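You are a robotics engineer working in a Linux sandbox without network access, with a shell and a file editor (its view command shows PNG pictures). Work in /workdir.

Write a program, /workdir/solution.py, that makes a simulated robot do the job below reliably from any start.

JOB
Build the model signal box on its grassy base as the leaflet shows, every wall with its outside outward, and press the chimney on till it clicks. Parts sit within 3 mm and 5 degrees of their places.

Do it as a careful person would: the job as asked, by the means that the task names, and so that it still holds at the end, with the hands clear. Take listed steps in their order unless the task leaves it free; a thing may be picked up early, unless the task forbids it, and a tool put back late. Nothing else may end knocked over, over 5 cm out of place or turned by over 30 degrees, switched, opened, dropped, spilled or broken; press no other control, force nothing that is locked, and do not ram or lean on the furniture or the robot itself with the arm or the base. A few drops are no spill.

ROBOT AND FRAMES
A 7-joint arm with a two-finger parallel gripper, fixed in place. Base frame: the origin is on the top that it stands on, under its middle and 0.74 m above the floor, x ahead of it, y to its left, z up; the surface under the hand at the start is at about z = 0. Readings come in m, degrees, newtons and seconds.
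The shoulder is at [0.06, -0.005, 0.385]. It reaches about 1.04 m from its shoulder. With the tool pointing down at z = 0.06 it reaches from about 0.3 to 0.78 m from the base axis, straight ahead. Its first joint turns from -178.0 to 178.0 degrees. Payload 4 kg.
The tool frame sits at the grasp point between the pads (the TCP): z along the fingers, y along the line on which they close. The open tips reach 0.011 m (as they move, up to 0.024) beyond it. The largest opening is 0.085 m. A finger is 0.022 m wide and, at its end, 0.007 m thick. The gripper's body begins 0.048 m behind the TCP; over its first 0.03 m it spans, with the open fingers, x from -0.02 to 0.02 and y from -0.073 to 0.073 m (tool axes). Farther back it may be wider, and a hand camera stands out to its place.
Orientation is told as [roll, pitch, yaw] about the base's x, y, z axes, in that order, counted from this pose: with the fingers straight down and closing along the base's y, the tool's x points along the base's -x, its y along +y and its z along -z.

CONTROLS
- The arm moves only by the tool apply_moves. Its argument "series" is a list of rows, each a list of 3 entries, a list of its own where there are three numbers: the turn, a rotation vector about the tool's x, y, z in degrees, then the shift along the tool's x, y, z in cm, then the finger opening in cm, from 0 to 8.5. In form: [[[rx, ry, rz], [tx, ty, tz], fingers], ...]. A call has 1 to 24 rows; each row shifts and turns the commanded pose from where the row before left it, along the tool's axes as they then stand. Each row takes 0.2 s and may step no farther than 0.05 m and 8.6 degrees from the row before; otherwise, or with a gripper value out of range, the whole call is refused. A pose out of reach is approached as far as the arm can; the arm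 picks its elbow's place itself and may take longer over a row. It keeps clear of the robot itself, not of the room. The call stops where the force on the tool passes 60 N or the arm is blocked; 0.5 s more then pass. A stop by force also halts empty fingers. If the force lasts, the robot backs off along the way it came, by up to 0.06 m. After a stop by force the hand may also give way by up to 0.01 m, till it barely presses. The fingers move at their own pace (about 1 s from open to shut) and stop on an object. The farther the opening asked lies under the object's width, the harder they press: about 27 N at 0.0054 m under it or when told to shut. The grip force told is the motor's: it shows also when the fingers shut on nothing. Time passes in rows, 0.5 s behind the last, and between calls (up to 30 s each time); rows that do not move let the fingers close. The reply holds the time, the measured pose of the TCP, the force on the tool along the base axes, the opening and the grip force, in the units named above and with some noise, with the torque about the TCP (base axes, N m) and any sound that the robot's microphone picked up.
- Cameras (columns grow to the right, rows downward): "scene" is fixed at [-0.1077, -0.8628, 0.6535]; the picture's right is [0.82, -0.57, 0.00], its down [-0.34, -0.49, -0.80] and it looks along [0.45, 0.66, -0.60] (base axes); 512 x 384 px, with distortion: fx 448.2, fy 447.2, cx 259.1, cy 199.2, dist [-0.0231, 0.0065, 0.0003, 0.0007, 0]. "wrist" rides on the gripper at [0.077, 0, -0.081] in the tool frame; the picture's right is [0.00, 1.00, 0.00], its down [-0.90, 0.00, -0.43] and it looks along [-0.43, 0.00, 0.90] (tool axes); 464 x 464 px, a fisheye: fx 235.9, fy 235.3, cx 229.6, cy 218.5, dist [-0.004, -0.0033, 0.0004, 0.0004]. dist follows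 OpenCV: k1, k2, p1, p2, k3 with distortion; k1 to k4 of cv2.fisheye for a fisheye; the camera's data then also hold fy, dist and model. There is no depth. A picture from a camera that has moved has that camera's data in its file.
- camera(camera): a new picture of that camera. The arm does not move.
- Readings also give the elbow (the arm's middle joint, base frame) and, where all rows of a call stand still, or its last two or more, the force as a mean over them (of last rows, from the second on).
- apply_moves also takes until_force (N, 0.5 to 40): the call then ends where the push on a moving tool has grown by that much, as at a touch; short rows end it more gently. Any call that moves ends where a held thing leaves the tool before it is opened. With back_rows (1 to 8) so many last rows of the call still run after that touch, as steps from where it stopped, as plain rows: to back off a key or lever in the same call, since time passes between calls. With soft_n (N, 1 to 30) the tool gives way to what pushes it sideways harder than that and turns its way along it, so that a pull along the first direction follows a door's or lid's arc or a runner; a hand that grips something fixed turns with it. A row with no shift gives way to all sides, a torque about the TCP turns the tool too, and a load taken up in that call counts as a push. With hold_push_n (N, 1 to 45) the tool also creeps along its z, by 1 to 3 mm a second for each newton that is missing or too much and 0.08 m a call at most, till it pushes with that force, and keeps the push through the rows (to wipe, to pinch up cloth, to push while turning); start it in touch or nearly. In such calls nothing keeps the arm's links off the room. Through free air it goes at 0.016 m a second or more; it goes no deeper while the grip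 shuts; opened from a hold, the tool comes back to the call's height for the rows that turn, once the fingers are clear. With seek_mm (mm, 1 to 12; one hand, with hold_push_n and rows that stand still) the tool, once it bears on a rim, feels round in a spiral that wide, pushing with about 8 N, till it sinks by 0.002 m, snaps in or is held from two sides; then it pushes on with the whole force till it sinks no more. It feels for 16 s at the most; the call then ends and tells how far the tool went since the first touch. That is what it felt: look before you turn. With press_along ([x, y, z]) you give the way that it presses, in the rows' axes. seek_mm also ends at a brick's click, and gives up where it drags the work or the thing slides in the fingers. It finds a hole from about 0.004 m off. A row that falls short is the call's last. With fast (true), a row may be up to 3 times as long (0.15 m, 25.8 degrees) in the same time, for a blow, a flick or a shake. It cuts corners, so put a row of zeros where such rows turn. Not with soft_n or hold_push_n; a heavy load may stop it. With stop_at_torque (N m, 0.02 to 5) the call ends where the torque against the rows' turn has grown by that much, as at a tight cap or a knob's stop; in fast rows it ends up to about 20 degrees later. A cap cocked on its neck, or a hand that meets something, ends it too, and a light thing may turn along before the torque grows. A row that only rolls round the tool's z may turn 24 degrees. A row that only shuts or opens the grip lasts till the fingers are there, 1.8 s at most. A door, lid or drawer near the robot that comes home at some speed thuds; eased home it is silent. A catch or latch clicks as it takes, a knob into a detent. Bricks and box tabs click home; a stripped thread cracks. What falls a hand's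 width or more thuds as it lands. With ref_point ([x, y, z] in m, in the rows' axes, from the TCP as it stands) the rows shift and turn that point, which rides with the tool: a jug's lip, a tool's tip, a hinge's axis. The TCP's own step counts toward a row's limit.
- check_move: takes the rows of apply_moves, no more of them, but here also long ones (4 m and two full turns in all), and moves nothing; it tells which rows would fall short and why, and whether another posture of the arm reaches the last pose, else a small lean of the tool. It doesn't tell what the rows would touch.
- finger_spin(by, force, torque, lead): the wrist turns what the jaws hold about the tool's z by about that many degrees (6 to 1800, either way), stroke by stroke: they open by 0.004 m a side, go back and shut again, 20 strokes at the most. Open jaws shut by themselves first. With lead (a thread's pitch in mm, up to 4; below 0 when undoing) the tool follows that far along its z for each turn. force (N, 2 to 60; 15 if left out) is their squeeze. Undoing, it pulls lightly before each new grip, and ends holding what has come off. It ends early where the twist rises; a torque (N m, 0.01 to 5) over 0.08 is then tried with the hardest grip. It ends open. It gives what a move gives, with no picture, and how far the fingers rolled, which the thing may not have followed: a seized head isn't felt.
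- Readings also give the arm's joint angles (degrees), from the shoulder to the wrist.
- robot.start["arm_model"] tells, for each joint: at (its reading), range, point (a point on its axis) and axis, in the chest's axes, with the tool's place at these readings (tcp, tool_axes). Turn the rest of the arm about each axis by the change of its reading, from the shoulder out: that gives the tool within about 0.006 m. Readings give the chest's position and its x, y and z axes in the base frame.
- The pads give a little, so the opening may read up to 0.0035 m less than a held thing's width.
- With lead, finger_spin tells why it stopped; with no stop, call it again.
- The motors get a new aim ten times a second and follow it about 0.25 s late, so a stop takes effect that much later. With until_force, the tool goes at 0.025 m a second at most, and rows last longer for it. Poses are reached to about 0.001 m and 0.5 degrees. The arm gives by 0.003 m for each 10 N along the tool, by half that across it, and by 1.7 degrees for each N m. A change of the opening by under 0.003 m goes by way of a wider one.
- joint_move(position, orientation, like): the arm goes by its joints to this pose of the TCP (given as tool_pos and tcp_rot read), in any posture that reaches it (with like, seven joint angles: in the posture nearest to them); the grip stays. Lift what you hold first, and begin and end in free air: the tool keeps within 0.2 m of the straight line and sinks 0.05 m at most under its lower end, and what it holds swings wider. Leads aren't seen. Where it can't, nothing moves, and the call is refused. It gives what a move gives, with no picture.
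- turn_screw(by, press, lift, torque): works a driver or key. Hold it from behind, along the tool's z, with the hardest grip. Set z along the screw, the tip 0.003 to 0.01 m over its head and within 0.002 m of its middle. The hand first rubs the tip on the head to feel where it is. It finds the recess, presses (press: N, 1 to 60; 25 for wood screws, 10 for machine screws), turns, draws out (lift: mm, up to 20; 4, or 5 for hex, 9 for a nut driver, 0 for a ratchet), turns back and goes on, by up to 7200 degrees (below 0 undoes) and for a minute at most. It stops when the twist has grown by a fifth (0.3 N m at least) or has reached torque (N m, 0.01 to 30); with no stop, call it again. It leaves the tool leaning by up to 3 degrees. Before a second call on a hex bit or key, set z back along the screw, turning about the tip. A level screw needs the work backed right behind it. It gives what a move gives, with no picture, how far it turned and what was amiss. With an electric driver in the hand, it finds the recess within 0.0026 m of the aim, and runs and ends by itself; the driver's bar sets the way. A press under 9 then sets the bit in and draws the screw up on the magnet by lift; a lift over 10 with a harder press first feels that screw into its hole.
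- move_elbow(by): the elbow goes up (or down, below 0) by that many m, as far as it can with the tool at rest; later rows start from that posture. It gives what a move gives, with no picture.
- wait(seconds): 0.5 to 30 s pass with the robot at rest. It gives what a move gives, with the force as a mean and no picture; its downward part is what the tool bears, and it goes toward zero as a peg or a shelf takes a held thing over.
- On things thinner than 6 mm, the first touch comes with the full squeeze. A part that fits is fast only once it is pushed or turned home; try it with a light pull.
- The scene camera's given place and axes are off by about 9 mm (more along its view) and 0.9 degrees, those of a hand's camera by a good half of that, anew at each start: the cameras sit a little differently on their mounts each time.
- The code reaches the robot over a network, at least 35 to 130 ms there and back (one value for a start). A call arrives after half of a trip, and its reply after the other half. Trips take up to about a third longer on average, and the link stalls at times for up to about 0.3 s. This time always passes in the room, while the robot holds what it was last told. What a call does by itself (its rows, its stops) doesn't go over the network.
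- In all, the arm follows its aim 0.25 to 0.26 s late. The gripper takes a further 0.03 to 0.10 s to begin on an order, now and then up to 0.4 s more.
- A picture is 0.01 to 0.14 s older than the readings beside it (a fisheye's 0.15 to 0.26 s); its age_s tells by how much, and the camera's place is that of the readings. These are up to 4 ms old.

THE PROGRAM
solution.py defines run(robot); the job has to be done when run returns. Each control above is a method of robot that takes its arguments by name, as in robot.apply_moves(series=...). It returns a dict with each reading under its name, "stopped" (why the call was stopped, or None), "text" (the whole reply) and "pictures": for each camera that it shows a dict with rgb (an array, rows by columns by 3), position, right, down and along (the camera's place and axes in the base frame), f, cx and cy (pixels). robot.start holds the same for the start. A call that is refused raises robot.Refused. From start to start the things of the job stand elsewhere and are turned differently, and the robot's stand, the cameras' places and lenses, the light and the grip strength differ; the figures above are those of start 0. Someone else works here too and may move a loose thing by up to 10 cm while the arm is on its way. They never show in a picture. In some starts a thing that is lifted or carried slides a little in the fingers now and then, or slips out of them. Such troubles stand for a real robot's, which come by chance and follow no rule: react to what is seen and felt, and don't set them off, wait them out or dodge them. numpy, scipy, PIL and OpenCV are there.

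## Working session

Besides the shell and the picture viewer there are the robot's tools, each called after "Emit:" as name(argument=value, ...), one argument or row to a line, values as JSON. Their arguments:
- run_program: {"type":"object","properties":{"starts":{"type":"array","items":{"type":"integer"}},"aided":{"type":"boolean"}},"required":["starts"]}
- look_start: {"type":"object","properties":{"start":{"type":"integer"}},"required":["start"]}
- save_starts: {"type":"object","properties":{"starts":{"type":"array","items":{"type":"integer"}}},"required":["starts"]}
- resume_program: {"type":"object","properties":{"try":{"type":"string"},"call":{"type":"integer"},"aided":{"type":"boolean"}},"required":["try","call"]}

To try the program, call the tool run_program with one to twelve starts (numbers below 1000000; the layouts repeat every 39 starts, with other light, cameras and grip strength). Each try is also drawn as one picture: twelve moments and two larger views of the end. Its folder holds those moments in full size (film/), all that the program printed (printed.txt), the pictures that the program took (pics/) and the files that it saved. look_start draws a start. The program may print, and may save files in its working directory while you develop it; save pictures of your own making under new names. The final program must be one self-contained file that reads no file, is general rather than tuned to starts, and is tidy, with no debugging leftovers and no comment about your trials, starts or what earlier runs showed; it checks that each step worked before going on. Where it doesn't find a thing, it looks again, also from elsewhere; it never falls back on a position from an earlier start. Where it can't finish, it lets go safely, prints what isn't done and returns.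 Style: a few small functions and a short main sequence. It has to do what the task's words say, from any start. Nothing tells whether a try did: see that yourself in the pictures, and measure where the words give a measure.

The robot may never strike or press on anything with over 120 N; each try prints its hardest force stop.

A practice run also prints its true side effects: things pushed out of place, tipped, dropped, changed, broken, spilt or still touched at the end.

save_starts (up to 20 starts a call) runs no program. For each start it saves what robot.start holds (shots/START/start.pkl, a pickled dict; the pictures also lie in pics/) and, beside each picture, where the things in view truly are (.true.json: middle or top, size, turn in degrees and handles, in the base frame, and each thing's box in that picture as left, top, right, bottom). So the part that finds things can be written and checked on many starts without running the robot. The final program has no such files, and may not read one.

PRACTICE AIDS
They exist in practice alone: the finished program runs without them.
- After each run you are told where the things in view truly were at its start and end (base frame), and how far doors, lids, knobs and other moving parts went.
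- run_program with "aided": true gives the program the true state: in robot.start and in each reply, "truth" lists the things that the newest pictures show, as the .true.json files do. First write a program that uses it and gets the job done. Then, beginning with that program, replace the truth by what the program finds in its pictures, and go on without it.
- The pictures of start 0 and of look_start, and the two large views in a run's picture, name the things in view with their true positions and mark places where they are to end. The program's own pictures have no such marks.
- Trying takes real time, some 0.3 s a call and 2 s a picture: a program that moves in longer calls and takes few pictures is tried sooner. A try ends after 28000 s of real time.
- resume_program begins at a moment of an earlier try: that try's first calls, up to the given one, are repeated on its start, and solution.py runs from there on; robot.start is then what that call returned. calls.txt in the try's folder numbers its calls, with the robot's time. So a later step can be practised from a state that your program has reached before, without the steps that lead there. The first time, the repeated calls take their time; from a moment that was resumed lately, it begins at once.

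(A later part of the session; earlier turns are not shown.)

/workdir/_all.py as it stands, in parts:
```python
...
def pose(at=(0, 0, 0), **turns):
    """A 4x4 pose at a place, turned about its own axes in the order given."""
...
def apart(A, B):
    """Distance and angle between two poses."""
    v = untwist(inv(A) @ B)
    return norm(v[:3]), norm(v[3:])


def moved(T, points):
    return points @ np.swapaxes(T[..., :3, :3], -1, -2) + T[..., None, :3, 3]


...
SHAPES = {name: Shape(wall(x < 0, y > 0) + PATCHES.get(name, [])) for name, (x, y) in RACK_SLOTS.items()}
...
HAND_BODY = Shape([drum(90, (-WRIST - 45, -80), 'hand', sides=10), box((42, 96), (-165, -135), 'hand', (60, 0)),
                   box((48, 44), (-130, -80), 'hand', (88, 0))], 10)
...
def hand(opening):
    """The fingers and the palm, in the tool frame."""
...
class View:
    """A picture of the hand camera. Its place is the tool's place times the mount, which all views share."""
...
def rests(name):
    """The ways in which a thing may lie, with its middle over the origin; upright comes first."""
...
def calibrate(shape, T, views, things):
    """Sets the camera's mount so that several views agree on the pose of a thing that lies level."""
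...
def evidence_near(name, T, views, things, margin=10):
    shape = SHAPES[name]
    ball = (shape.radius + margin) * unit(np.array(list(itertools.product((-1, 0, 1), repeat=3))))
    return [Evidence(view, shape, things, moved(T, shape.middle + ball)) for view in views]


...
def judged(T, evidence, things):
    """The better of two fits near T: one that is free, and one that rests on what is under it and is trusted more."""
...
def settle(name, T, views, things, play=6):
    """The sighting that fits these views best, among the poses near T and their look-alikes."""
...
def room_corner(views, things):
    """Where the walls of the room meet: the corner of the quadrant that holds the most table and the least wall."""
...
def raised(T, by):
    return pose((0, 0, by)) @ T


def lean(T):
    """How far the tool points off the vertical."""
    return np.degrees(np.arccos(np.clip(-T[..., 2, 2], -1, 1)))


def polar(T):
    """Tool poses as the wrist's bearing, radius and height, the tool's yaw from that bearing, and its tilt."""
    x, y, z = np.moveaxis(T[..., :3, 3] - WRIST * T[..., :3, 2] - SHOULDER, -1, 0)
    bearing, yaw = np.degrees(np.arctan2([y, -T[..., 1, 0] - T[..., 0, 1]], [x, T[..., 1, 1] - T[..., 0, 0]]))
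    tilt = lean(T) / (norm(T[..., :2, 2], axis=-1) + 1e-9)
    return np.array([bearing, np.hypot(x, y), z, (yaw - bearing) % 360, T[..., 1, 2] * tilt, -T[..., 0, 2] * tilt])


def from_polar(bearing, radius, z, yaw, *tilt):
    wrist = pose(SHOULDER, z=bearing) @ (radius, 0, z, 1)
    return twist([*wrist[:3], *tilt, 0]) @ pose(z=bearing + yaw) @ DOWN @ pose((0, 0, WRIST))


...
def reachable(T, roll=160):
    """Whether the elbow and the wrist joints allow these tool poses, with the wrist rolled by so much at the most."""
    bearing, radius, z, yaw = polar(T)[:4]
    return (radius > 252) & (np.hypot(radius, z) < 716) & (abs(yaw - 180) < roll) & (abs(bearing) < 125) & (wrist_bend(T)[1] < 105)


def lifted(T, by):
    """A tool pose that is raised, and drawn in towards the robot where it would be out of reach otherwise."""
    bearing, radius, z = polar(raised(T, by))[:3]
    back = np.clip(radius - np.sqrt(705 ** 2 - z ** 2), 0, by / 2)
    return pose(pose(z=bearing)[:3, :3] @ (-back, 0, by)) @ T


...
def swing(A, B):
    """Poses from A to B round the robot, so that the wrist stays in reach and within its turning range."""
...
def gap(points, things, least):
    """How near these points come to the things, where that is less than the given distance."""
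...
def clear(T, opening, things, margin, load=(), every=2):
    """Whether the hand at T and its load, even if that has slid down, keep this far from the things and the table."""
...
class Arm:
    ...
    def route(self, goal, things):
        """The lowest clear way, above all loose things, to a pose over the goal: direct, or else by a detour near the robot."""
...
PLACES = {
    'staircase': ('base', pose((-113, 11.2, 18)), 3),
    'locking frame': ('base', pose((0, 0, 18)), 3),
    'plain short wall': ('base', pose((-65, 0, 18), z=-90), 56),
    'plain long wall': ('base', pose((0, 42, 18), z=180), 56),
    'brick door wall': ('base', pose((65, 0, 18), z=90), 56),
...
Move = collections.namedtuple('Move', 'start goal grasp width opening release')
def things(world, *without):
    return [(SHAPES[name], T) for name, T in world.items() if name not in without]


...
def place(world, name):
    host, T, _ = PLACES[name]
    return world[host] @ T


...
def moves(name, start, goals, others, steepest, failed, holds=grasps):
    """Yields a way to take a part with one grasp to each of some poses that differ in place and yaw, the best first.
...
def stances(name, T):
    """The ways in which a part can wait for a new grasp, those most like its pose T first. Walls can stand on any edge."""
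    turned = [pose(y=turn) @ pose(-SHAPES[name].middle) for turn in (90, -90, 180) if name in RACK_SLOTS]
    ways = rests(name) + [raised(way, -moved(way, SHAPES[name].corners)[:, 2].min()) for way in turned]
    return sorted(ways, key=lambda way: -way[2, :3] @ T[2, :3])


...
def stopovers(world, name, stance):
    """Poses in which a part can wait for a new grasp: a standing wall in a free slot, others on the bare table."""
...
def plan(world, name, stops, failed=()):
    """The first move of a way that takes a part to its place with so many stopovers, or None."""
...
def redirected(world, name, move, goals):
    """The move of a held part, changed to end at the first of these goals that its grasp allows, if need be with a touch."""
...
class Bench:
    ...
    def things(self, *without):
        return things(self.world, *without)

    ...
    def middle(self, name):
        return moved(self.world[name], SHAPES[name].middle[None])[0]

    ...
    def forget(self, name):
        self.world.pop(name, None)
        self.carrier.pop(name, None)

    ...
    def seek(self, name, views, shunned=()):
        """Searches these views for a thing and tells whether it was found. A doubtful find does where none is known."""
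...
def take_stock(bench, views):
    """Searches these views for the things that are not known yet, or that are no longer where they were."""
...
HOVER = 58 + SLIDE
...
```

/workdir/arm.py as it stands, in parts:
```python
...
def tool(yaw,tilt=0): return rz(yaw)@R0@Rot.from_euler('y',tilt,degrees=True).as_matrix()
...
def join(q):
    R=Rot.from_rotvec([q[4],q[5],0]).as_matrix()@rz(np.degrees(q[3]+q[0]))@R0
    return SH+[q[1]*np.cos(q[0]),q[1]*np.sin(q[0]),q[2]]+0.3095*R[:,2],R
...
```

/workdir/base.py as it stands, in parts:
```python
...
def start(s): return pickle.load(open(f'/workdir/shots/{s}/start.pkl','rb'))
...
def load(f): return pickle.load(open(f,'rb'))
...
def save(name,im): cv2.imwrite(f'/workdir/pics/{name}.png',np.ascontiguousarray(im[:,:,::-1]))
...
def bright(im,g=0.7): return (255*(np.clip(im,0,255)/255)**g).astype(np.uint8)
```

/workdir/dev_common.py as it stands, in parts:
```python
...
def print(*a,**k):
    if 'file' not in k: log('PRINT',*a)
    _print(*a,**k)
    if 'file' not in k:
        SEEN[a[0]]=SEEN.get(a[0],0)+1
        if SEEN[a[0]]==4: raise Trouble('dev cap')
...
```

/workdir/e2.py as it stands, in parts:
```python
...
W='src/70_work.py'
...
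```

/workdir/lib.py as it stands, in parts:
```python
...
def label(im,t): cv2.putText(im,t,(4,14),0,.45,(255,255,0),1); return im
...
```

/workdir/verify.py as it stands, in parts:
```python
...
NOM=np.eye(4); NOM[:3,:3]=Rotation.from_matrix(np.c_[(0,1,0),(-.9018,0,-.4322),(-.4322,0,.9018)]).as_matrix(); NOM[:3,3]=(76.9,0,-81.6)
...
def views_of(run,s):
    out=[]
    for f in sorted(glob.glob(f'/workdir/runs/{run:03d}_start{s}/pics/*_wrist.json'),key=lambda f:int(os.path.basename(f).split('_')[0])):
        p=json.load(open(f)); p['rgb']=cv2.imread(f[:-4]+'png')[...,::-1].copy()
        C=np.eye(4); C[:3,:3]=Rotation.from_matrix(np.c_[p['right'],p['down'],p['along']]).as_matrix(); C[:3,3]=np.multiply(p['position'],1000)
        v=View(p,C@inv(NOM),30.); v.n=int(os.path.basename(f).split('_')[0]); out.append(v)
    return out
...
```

```bash
cd /workdir; awk '{printf "%s:%s:%s ", $1,int($2),substr($4,1,2)}' runs/033_start219/calls.txt | tr ' ' '\n' | sed -n '30,75p;385,431p' | tr '\n' ' '; cat > v8.py <<'EOF'
from verify import *
V=views_of(33,219); print([v.n for v in V])
for v in V[11:15]+V[-6:]: print(v.n,v.tool[:3,3],polar(v.tool))
T=[label(bright(cv2.resize(v.rgb[20:420,30:430],(370,370))),f'#{v.n}') for v in V[5:7]+V[11:13]+V[-4:]]
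save('a',np.vstack([np.hstack(T[i:i+4]) for i in range(0,8,4)]))
EOF
echo; python3 v8.py
```

```text
30:42:ap 31:42:ca 32:73:ch 33:75:ap 34:77:ap 35:77:ca 36:82:ch 37:86:ap 38:88:ap 39:88:ca 40:90:ap 41:92:ap 42:93:ap 43:95:ap 44:97:ch 45:102:ap 46:104:ap 47:110:ap 48:111:ap 49:114:ap 50:118:ap 51:119:ap 52:120:ap 53:122:ap 54:123:ap 55:124:ap 56:128:ch 57:134:ap 58:137:ap 59:142:ap 60:142:ca 61:145:ch 62:147:ap 63:149:ap 64:149:ca 65:151:ap 66:152:ap 67:153:ap 68:155:ap 69:156:ap 70:157:ap 71:158:ap 72:159:ap 73:160:ap 74:161:ap 75:162:ap 385:762:ca 386:762:ch 387:765:ap 388:765:ca 389:765:ch 390:767:ap 391:767:ca 392:768:ch 393:771:ap 394:771:ca 395:771:ch 396:773:ap 397:773:ca 398:775:ch 399:777:ap 400:779:ap 401:779:ca 402:779:ch 403:782:ap 404:784:ap 405:784:ca 406:801:ch 407:805:ap 408:807:ap 409:807:ca 410:809:ap 411:810:ap 412:813:ap 413:817:ap 414:819:ap 415:822:ap 416:824:ap 417:828:ap 418:831:ap 419:834:ap 420:837:ap 421:840:ap 422:842:ap 423:843:ap 424:846:ap 425:847:ap 426:848:ap 427:851:ap 428:852:ap 429:853:ap 430:855:ap 
[0, 5, 9, 12, 16, 19, 23, 27, 31, 34, 38, 43, 49, 77, 81, 99, 121, 125, 130, 141, 164, 169, 175, 185, 202, 206, 209, 215, 220, 230, 248, 252, 257, 267, 283, 286, 290, 295, 310, 328, 331, 335, 343, 365, 370, 374, 428, 431, 434, 437, 441, 444, 448, 452, 456]
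43 [ 482.83 -493.06   76.73] [-49.26 648.93   1.23 108.96  -0.25   0.12]
49 [ 467.19 -511.2    74.53] [-53.73 615.04  -4.41 239.03  -2.84  -8.06]
77 [  35.57 -548.4   113.21] [-92.47 548.03  37.71 152.52  -0.16   0.15]
81 [  31.64 -563.4    92.19] [-92.83 563.35  16.69 122.09  -0.14   0.1 ]
437 [ 299.04 -242.34  321.1 ] [-45.06 340.22 245.6   90.25  -0.28   0.24]
441 [420.12 167.87 320.21] [ 25.11 396.44 244.7   89.96  -0.06  -0.21]
444 [258.49 345.89 320.27] [ 60.17 400.23 244.77  89.76  -0.24   0.11]
448 [311.23 445.97  74.96] [ 60.7  513.27  -0.54  99.54  -0.3   -0.  ]
452 [349.44 412.46  73.59] [ 29.3  457.19 -91.81  90.96  38.77  22.45]
456 [338.   447.73  73.3 ] [ 53.46 667.61 -40.3  155.71 -17.12  23.07]
```

View /workdir/runs/033_start219/film.png

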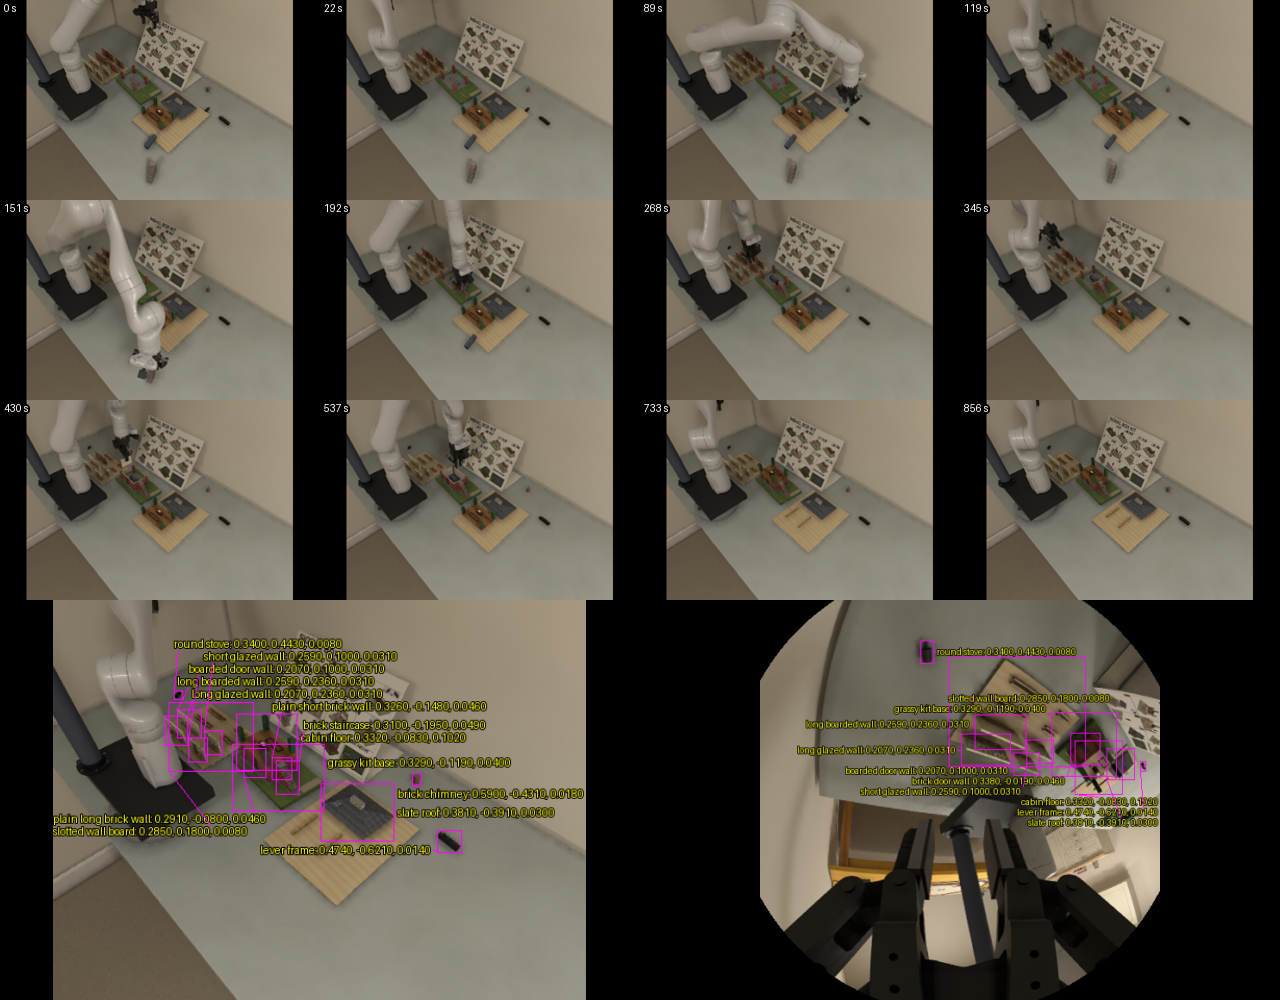

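```bash
cd /workdir; awk '{printf "%s:%s:%s ", $1,int($2),substr($4,1,2)}' runs/033_start219/calls.txt | tr ' ' '\n' | sed -n '330,386p' | tr '\n' ' '; echo; cat > v9.py <<'EOF'
from verify import *
V=views_of(33,219); View.mount=NOM
for v in V[-13:-6]: print(v.n,v.tool[:3,3],polar(v.tool))
class B(Bench):
    def __init__(s): s.world,s.carrier,s.built={'stand':np.eye(4)},{},[]; s.held=s.move=None; s.failed,s.missed,s.strays=[],[],set()
b=B(); views=V[1:7]
b.world['room']=room_corner(views,b.things()); b.seek('base',views); b.seek('leaflet',views)
b.world['base'],e=calibrate(SHAPES['base'],b.world['base'],V[7:11]+views,b.things('base')); b.forget('leaflet'); take_stock(b,views)
for n in b.world: print(n,b.middle(n) if n!='room' else b.world[n][:3,3],end='; ')
pickle.dump((b.world,View.mount),open('w219.pkl','wb'))
EOF
python3 v9.py; cat test_plan.py test_case.py | head -90
```

```text
330:619:ap 331:621:ap 332:621:ca 333:622:ap 334:625:ap 335:626:ap 336:627:ap 337:628:ap 338:629:ap 339:630:ap 340:632:ap 341:636:ap 342:638:ap 343:641:ap 344:643:ap 345:646:ap 346:648:ap 347:652:ap 348:654:ap 349:660:ap 350:662:ap 351:665:ap 352:668:ap 353:671:ap 354:672:ap 355:677:ap 356:683:ap 357:688:ap 358:694:ap 359:695:ap 360:700:ap 361:705:ap 362:707:ap 363:712:ap 364:714:ap 365:718:ap 366:720:ap 367:725:ap 368:727:ap 369:732:ap 370:734:ap 371:739:ap 372:739:ap 373:740:ap 374:745:ap 375:746:ap 376:747:ap 377:751:ap 378:752:ap 379:753:ap 380:755:ch 381:759:ap 382:759:ca 383:759:ch 384:762:ap 385:762:ca 386:762:ch 
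343 [ 308.8  -181.1   192.14] [-36.11 307.69 116.64 300.69   0.04  -0.04]
365 [319.23 -83.4  167.71] [-17.84 272.2   92.21 281.94  -0.01  -0.02]
370 [363.09 432.48  75.56] [ 54.76 528.98   0.06 285.45   0.08   0.4 ]
374 [339.64 446.17  76.93] [ 53.19 666.66 -36.47 155.27 -16.91  23.13]
428 [455.15 -70.16 319.09] [-10.18 402.33 243.59  90.46   0.17   0.16]
431 [ 449.32 -459.89  317.58] [-49.71 604.11 242.08  89.85   0.16   0.25]
434 [ 131.42 -414.37  320.84] [-80.19 419.8  245.34  90.54  -0.13   0.02]
stand [  1.5  33.  225. ]; room [660. 600.   0.]; base [ 328.16 -119.05   39.25]; leaflet [ 569.73 -120.14  132.5 ]; rack [284.61 180.05   7.5 ]; plain short wall [310.6  100.04  34.  ]; plain long wall [362.58 236.02  34.  ]; brick door wall [362.53 100.02  34.  ]; windowed wall [310.58 236.04  34.  ]; boarded door wall [206.53 100.08  31.  ]; long boarded wall [258.58 236.06  31.  ]; short glazed wall [258.58 100.06  31.  ]; long glazed wall [206.63 236.08  31.  ]; floor [ 251.96 -369.9    40.58]; roof [ 380.51 -390.82   29.37]; board [ 299.47 -414.88    6.5 ]; staircase [  23.8 -566.7   31. ]; locking frame [ 122.56 -452.26   16.82]; lever frame [ 473.43 -620.76   13.5 ]; chimney [ 589.71 -430.88   17.5 ]; stove [ 471.96 -515.78    7.74]; from lib import *
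View.mount=load('runs/008_start17/v000.pkl')['mount']
SIDE=int(os.environ.get('SIDE',1))
def layout(s):
    tr={TRUE_NAMES.get(k,k):t for k,t in truth(s).items()}; W=true_world(truth(s).values()); W['base'][2,3]=0
    dy=round((W['plain long wall'][1,3]-236)/50)*50; dx=-50 if s==20 else 0
    W['rack']=W['plain long wall']@pose((68,-78,-6)); W['board']=pose((300+dx,-415+dy,0),z=-90)
    for k,(x,y) in RACK_SLOTS.items(): W[k]=W['rack']@pose((x,y,6))
    W['leaflet']=pose((570+dx,-120+dy,0),z=-90); W['room']=pose((660+dx,590+dy,0)); W['stand']=np.eye(4)
    for k,t in tr.items():
        if k in W and t['tilt']>45:
            R=rests(k)[SIDE]; W[k]=pose((*np.array(t['centre'][:2])*1000,0),z=t['yaw'])@R
        elif k in PLACES and k not in RACK_SLOTS:
            lo=moved(W[k],SHAPES[k].corners)[:,2].min(); W[k]=raised(W[k],max(0,-lo))
    return W
if __name__=='__main__':
  for s in map(int,sys.argv[1:]):
    W=layout(s); o=f'{s}: '; t0=time.time()
    for n in PLACES:
        if n not in W: o+=f'[{n} missing] '; W[n]=place(W,n); continue
        for k in range(4):
            t=time.time()
            try:
                viewpoint(moved(W[n],SHAPES[n].middle[None])[0],140+SHAPES[n].radius/2,things(W),lambda T:0)
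                for stops in range(4):
                    m=plan(W,n,stops)
                    if m: break
                else: raise Trouble('no grasp')
                final=not stops
            except Trouble as e: o+=f'!!{n}: {e} '; W[n]=place(W,n); break
            a,b=lean(m.start@m.grasp),lean(m.goal@m.grasp); t=time.time()-t
            if not final or max(a,b)>20 or t>3 or min(m.opening,m.release)-m.width<7: o+=f"{n[:12]}{'' if final else '*'} {a:.0f}/{b:.0f} o{m.opening-m.width:.0f}/{m.release-m.width:.0f}"+(f' {t:.0f}s' if t>3 else '')+'; '
            W[n]=m.goal
            if final: break
    print(o,round(time.time()-t0),flush=True)
from lib import *
def chain(W,n):
    W=dict(W); o=''; t=time.time()
    for k in range(5):
        for stops in range(4):
            m=plan(W,n,stops)
            if m: break
        else: o+='!!NO'; break
        o+=f'{stops}: w{m.width:.0f} {lean(m.start@m.grasp):.0f}/{lean(m.goal@m.grasp):.0f} yaw {polar(m.start@m.grasp)[3]:.0f} o{m.opening-m.width:.0f}; '; W[n]=m.goal
        if not stops: break
    return o+f' {time.time()-t:.0f}s'
if __name__=='__main__':
  for a in sys.argv[1:]:
    r,s,i,n=a.split(':'); v=run_view(int(r),int(s),int(i)); W=v.d['world']; n=[k for k in SHAPES if k.startswith(n)][0]
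    if PLACES[n][0]=='floor' and 'floor' not in v.d['built']:
        print(a,[ (lean(m.start@m.grasp),m.opening) for m in itertools.islice(moves(n,W[n],stopovers(W,n,rests(n)[0]),things(W,n),62,[]),1)]); continue
    print(a,chain(W,n),flush=True)
```

```bash
cd /workdir; cp -r src src_final031; cat > v10.py <<'EOF'
from verify import *
W,View.mount=pickle.load(open('w219.pkl','rb'))
print('stove start',W['stove'])
for way,nm in ((rests('stove')[0],'upright'),(stances('stove',W['stove'])[0],'lying')):
    so=stopovers(W,'stove',way); print(nm,{tuple(np.round(moved(T,SHAPES['stove'].middle[None])[0,:2]).astype(int).tolist()) for T in so})
    m=next(moves('stove',W['stove'],so,things(W,'stove'),62,[]),None); print(m and (m.goal[:3,3],lean(m.start@m.grasp),lean(m.goal@m.grasp)))
W['stove']=m.goal; print(m.goal)
for n in list(PLACES)[:7]: W[n]=place(W,n)
V={v.n:v for v in views_of(33,219)}
W['stove']=settle('stove',W['stove'],[V[448],V[452],V[456]],things(W,'stove')).pose; print(W['stove'])
m=plan(W,'stove',1); print('pick',(m.start@m.grasp)[:3,3],polar(m.start@m.grasp),'\nput',(m.goal@m.grasp)[:3,3],polar(m.goal@m.grasp))
pickle.dump(W,open('w219b.pkl','wb'))
aim=raised(m.start@m.grasp,40); goal=raised(m.goal@m.grasp,HOVER); load=[(SHAPES['stove'],inv(m.grasp))]
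del W['stove']
points = np.vstack([hand(16).corners, *(moved(P, shape.corners) for shape, P in load)])
for height in (82,138,194,292):
  for detour in (0,1):
    up, over = (lifted(T, max(0, height - moved(T, points)[:, 2].min())) for T in (aim, goal))
    bearing, _, z, yaw = (polar(up) + polar(over))[:4] / 2
    via = from_polar(bearing, 400, z, yaw, 0, 0)
    path = [up, *(swing(up, via) + swing(via, over) if detour else swing(up, over))]
    print(height,detour,[''.join(n[:2] for n in W if not clear(T,16,[(SHAPES[n],W[n])],-4,load,4))+('' if reachable(T,175) else '!') for T in path])
EOF
python3 v10.py
```

```text
stove start [[  -0.05    0.05    1.    454.  ]
 [   0.92   -0.39    0.07 -516.95]
 [   0.39    0.92   -0.03    8.26]
 [   0.      0.      0.      1.  ]]
upright {(340, 440), (540, 240), (500, 200), (500, 320)}
None
lying {(340, 440), (540, 240), (500, 200), (500, 320)}
NoneTraceback (most recent call last):
  File "/workdir/v10.py", line 7, in <module>
    W['stove']=m.goal; print(m.goal)
               ^^^^^^
AttributeError: 'NoneType' object has no attribute 'goal'
```

```bash
cd /workdir; python3 - <<'EOF'
s=open('v10.py').read()
s=s.replace("print('stove start',W['stove'])","V={v.n:v for v in views_of(33,219)}\nW['stove']=settle('stove',W['stove'],[V[43]],things(W,'stove')).pose; print('stove start',W['stove'])")
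s=s.replace("W['stove']=m.goal; print(m.goal)","W['stove']=pose((340,443,0),z=25)@rests('stove')[1]")
open('v10.py','w').write(s)
EOF
python3 v10.py
```

```text
stove start [[   0.2     0.18    0.96  454.33]
 [   0.22   -0.97    0.13 -518.37]
 [   0.95    0.19   -0.23   13.22]
 [   0.      0.      0.      1.  ]]
upright {(340, 440), (540, 240), (500, 200), (500, 320)}
None
lying {(340, 440), (540, 240), (500, 200), (500, 320)}
(array([324.41, 431.  ,   8.  ]), np.float64(8.339124455211644), np.float64(5.9999999999999645))
[[  0.12  -0.48   0.87 323.56]
 [ -0.16   0.86   0.49 433.82]
 [ -0.98  -0.2    0.03   7.26]
 [  0.     0.     0.     1.  ]]
pick [346.11 444.86  30.  ] [  49.15  682.98 -100.37  161.52  -14.12   31.63] 
put [360.85 388.94  25.67] [  72.33  276.8  -177.41  137.67   27.    -46.77]
82 0 ['', '', '', 'strobaleraplplbrwiboloshloflrobostlolech', 'strobaleraplplbrwiboloshloflrobostlolech', 'strobaleraplplbrwiboloshloflrobostlolech', 'strobaleraplplbrwiboloshloflrobostlolech', 'strobaleraplplbrwiboloshloflrobostlolech', 'strobaleraplplbrwiboloshloflrobostlolech', 'strobaleraplplbrwiboloshloflrobostlolech', '', '', '']
82 1 ['', '', '', 'strobaleraplplbrwiboloshloflrobostlolech', 'strobaleraplplbrwiboloshloflrobostlolech', 'strobaleraplplbrwiboloshloflrobostlolech', 'strobaleraplplbrwiboloshloflrobostlolech', 'strobaleraplplbrwiboloshloflrobostlolech', 'strobaleraplplbrwiboloshloflrobostlolech', 'strobaleraplplbrwiboloshloflrobostlolech', '', '', '']
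138 0 ['', '', '', '', '', '', '', '', '', '', '', '', '']
138 1 ['', '', '', '', '', '', '', '', '', '', '', '', '']
194 0 ['!', '', '', '', '', '', '', '', '', '', '', '', '']
194 1 ['!', '', '', '', '', '', '', '', '', '', '', '', '']
292 0 ['!', '', '', '', '', '', '', '', '', '', '', '', '']
292 1 ['!', '', '', '', '', '', '', '', '', '', '', '', '']
```

```bash
cd /workdir; cat > v11.py <<'EOF'
from verify import *
_,View.mount=pickle.load(open('w219.pkl','rb')); W=pickle.load(open('w219b.pkl','rb'))
V={v.n:v for v in views_of(33,219)}
class Fake(Arm):
    def __init__(s,aim,load,w): s.aim,s.load,s.width,s.opening=aim,load,w,w-10
    def allows(s,path): print('  check',polar(np.array(path))[1].max().round(),reachable(np.array(path),175).all()); return reachable(np.array(path),175).all()
for pic,near in ((374,[370]),(456,[448,452])):
    S=settle('stove',W['stove'],[V[k] for k in near+[pic]],things(W,'stove')).pose
    tool=raised(V[pic].tool,-45); g=inv(S)@tool; load=[(SHAPES['stove'],inv(g))]
    w={k:T for k,T in W.items() if k!='stove'}
    mv=Move(S,np.eye(4),g,16,28,28)
    for ways in ([rests('stove')[0]],[stances('stove',S)[0]]):
        m=redirected(w,'stove',mv,[T for way in ways for T in stopovers({**w,'stove':S},'stove',way)])
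        goal=raised(m.goal@g,HOVER); aim=raised(tool,40)
        print(pic,polar(aim),polar(goal))
        try: print(len(Fake(aim,load,15).route(goal,things(w))))
        except Trouble as e: print(e)
        points = np.vstack([hand(15).corners, *(moved(P, shape.corners) for shape, P in load)])
        for height in (82,138,194):
            up, over = (lifted(T, max(0, height - moved(T, points)[:, 2].min())) for T in (aim, goal))
            bearing, _, z, yaw = (polar(up) + polar(over))[:4] / 2
            via = from_polar(bearing, 400, z, yaw, 0, 0)
            path = [up, *(swing(up, via) + swing(via, over))]
            print('   ',height,[''.join(n[:2] for n in w if not clear(T,15,[(SHAPES[n],W[n])],-4,load,4))[:6]+('' if reachable(T,175) else '!') for T in path])
EOF
python3 v11.py; sed -n 332,346p runs/033_start219/calls.txt; sed -n 405,430p runs/033_start219/calls.txt | tr '\n' ';'; ls runs/033_start219/film
```

```text
374 [ 53.19 666.66 -41.47 155.27 -16.91  23.13] [  90.12  521.83 -125.03   75.44  -15.95  -57.93]
  check 667.0 True
17
    82 ['', '', '', 'stroba', 'stroba', 'stroba', 'stroba', 'stroba', 'stroba', 'stroba', 'stroba', 'stroba', '', '', '']
    138 ['', '', '', '', '', '', '', 'stroba', 'stroba', '', '', '', '', '', '']
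    194 ['', '', '', '', '', '', '', '', '', '', '', '', '', '', '']
374 [ 53.19 666.66 -41.47 155.27 -16.91  23.13] [ 71.19 378.39 -11.88 285.63  13.95 -30.25]
  check 667.0 True
20
    82 ['', '', '', '', '', '', '', '', '', '', '', '', '', '', '', '', '', '', '', '', '', '']
    138 ['', '', '', '', '', '', '', '', '', '', '', '', '', '', '', '', '', '', '', '', '', '']
    194 ['', '', '', '', '', '', '', '', '', '', '', '', '', '', '', '', '', '', '', '', '', '']
456 [ 53.46 667.61 -45.3  155.71 -17.12  23.07] [  26.06  348.38 -126.22  252.11   59.5     7.59]
  check 668.0 True
16
    82 ['', '', '', 'stroba', 'stroba', 'stroba', 'stroba', 'stroba', 'stroba', 'stroba', 'stroba', 'stroba', 'stroba', '', '', '']
    138 ['', '', '', '', '', '', 'ra', 'ra', 'ra', '', '', '', '', '', '', '']
    194 ['', '', '', '', '', '', '', '', '', '', '', '', '', '', '', '']
456 [ 53.46 667.61 -45.3  155.71 -17.12  23.07] [ 75.4  488.75  -6.04 287.45  -6.59 -30.09]
  check 668.0 True
23
    82 ['', '', '', '', '', '', '', '', '', '', '', '', '', '', '', '', '', '', '', '', '', '', '']
    138 ['', '', '', '', '', '', '', '', '', '', '', '', '', '', '', '', '', '', '', '', '', '', '']
    194 ['', '', '', '', '', '', '', '', '', '', '', '', '', '', '', '', '', '', '', '', '', '', '']
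332 621.5 s camera
333 622.7 s apply_moves
334 625.1 s apply_moves
335 626.1 s apply_moves
336 627.1 s apply_moves
337 628.0 s apply_moves
338 629.0 s apply_moves
339 630.2 s apply_moves
340 632.4 s apply_moves
341 636.0 s apply_moves
342 638.2 s apply_moves
343 641.2 s apply_moves
344 643.4 s apply_moves
345 646.5 s apply_moves
346 648.7 s apply_moves
405 784.5 s camera;406 801.7 s check_move;407 805.2 s apply_moves;408 807.6 s apply_moves;409 807.7 s camera;410 809.2 s apply_moves;411 810.9 s apply_moves;412 813.1 s apply_moves;413 817.0 s apply_moves;414 819.2 s apply_moves;415 822.6 s apply_moves;416 824.8 s apply_moves;417 828.7 s apply_moves;418 831.0 s apply_moves;419 834.8 s apply_moves;420 837.1 s apply_moves;421 840.1 s apply_moves;422 842.6 s apply_moves;423 843.5 s apply_moves;424 846.5 s apply_moves;425 847.5 s apply_moves;426 848.4 s apply_moves;427 851.7 s apply_moves;428 852.5 s apply_moves;429 853.3 s apply_moves;430 855.9 s apply_moves;00_0s.png
01_22s.png
02_89s.png
03_119s.png
04_151s.png
05_192s.png
06_268s.png
07_345s.png
08_430s.png
09_537s.png
10_733s.png
11_856s.png
```

```bash
cd /workdir; cat > v12.py <<'EOF'
from verify import *
_,View.mount=pickle.load(open('w219.pkl','rb')); W=pickle.load(open('w219b.pkl','rb'))
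V={v.n:v for v in views_of(33,219)}; room=[(SHAPES['room'],W['room'])]; O=things(W,'stove')
for pic,near in ((374,[370]),(456,[448,452])):
  for rep in range(2):
    S=settle('stove',W['stove'],[V[k] for k in near],O).pose
    tool=raised(V[pic].tool,-45); g=inv(S)@tool
    F=judged(S,evidence_near('stove',S,[V[k] for k in near+[pic]],O),O).pose
    print(pic,'refit',np.round(apart(S,F),1),'wrist to wall: planned %.0f, after refit %.0f'%tuple(gap(moved(T,HAND_BODY.points),room,99) for T in (tool,F@g)))
for s,lo,hi in ((215,30,135),(222,0,0)):
    print(s,[v.n for v in views_of(33,s)][10:60])
EOF
python3 v12.py; for s in 215 222; do awk '{printf "%s", substr($4,1,2)=="ca"?" ["$1"] ":substr($4,1,2)=="ch"?"?":substr($4,1,2)=="jo"?"J":"."}' runs/033_start$s/calls.txt | cut -c1-700; echo; done
```

```text
374 refit [0.4 0.1] wrist to wall: planned 12, after refit 13
374 refit [0.4 0.1] wrist to wall: planned 12, after refit 13
456 refit [0.2 1.3] wrist to wall: planned 10, after refit 13
456 refit [0.2 1.3] wrist to wall: planned 10, after refit 13
215 [36, 40, 45, 61, 64, 68, 71, 75, 78, 83, 87, 91, 94, 98, 101, 104, 107, 112, 117, 120, 124, 127, 130, 133, 137, 140, 149, 155, 158, 161, 165, 168, 171, 176, 180, 185, 209, 214, 248, 252, 261, 276, 280, 283, 288, 292, 306, 309, 312, 315]
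222 [41, 47, 52, 87, 92, 105, 127, 130, 135, 142, 147, 157, 205, 209, 215, 221, 234, 237, 241, 244, 247, 250, 254, 258, 262, 266, 269, 272, 278, 300, 305, 309, 335, 341, 344, 347, 350, 353, 357, 361, 366, 382, 385, 388, 392, 395, 398, 402, 406, 410]
?. [3] ?. [6] ?. [9] ?. [12] ?. [15] ?. [18] ?. [21] ?. [24] ?. [27] ?. [30] ?. [33] ?.. [37] ......?...?. [50] ?. [53] ?. [56] ?. [59] ?. [62] ?. [65] ?.. [69] ?. [72] ?. [75] ?. [78] ?. [81] ?. [84] ?. [87] ?. [90] ?.. [94] ?.. [98] ?. [101] ?. [104] ?. [107] ?. [110] ?. [113] ?. [116] ?. [119] ?.J..?. [127] ..?. [132] ?. [135] ?. [138] ?. [141] ?. [144] ?. [147] ?.. [151] ?.. [155] ?.. [159] ......?...........?.. [181] ?.. [185] .......?....................?.. [217] ?.. [221] .....?. [229] ............. [243] ?.. [247] ?. [250] ?.. [254] ?.. [258] ......?...?. [271] ?. [274] ?. [277] ?. [280] ?. [283] ?. [286] ?.. [290] ?.. [294] ?.. [298] ..............?. [315] ................... [335] 

?.. [4] ?. [7] ?. [10] ?.J?. [16] ?. [19] ?. [22] ?. [25] ?. [28] ?. [31] ?. [34] ?.. [38] ?.. [42] .....?.....................?. [72] ?.. [76] .......?.. [87] .................. [106] ?. [109] ?.. [113] ?... [118] ?... [123] .....?.. [132] ........................................?.. [176] ?.. [180] ?... [185] ?... [190] .........?. [202] ?. [205] ?. [208] ?. [211] ?. [214] ?. [217] ?.. [221] ?. [224] ?. [227] ?.. [231] ?. [234] ?. [237] ?... [242] ......?..........?.. [263] ?.. [267] ?.. [271] ...........?........?.. [295] ?.J?. [301] ?. [304] ?. [307] ?. [310] ?. [313] ?. [316] ?.. [320] ?.. [324] .........?...?. [340] ?. [343] ?. [346] ?. [349] ?. [352] ?. [355] ?.. [359] ?.. [363] ?.. [3
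```

```bash
cd /workdir; cat > v8.py <<'EOF'
from verify import *
T=[]
for s,ns in ((215,(61,64,83,112,117,149,176,185)),(222,(221,250,254,266,278,309,335,357))):
    V={v.n:v for v in views_of(33,s)}
    for n in ns:
        v=V[n]; print(s,n,v.tool[:3,3].round(),polar(v.tool).round())
        T.append(label(bright(cv2.resize(v.rgb[20:420,30:430],(330,330))),f'{s} #{v.n}'))
save('a',np.vstack([np.hstack(T[i:i+4]) for i in range(0,16,4)]))
EOF
python3 v8.py
```

```text
215 61 [ 431. -151.  321.] [-22. 401. 246. 130.  -0.   0.]
215 64 [ 341. -531.  320.] [-62. 601. 245. 130.  -0.   0.]
215 83 [296. -18.  97.] [ 14. 330.  -7. 126. -19.  16.]
215 112 [ 339. -181.   92.] [-33. 334.  17.  93.   0.   0.]
215 117 [ 351. -215.   91.] [-44. 545. -50. 130.  32.  21.]
215 149 [462.  -1. 321.] [ -0. 401. 245. 240.   0.  -0.]
215 176 [ 335. -179.   93.] [-33. 329.  18.  93.   0.   0.]
215 185 [ 297. -236.   83.] [-58. 446. -27. 238.  27.  -0.]
222 221 [310. 383. 104.] [ 57. 457.  28.  32.  -0.  -1.]
222 250 [331. 296. 320.] [ 48. 402. 244. 131.  -0.   0.]
222 254 [305. 411. 102.] [ 78. 474. -14. 262. -10. -28.]
222 266 [296. 393.  88.] [ 67. 502.   2. 233. -13.  -7.]
222 278 [286. 399.  73.] [ 61. 458.  -2. 119.   0.  -0.]
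222 309 [ 298. -351.   63.] [ -27.  268. -115.  117.  -48.    0.]
222 335 [453. -67. 324.] [-10. 398. 248.  90.   0.   0.]
222 357 [362. 331.  97.] [ 48. 447.  21.  92.   0.   0.]
```

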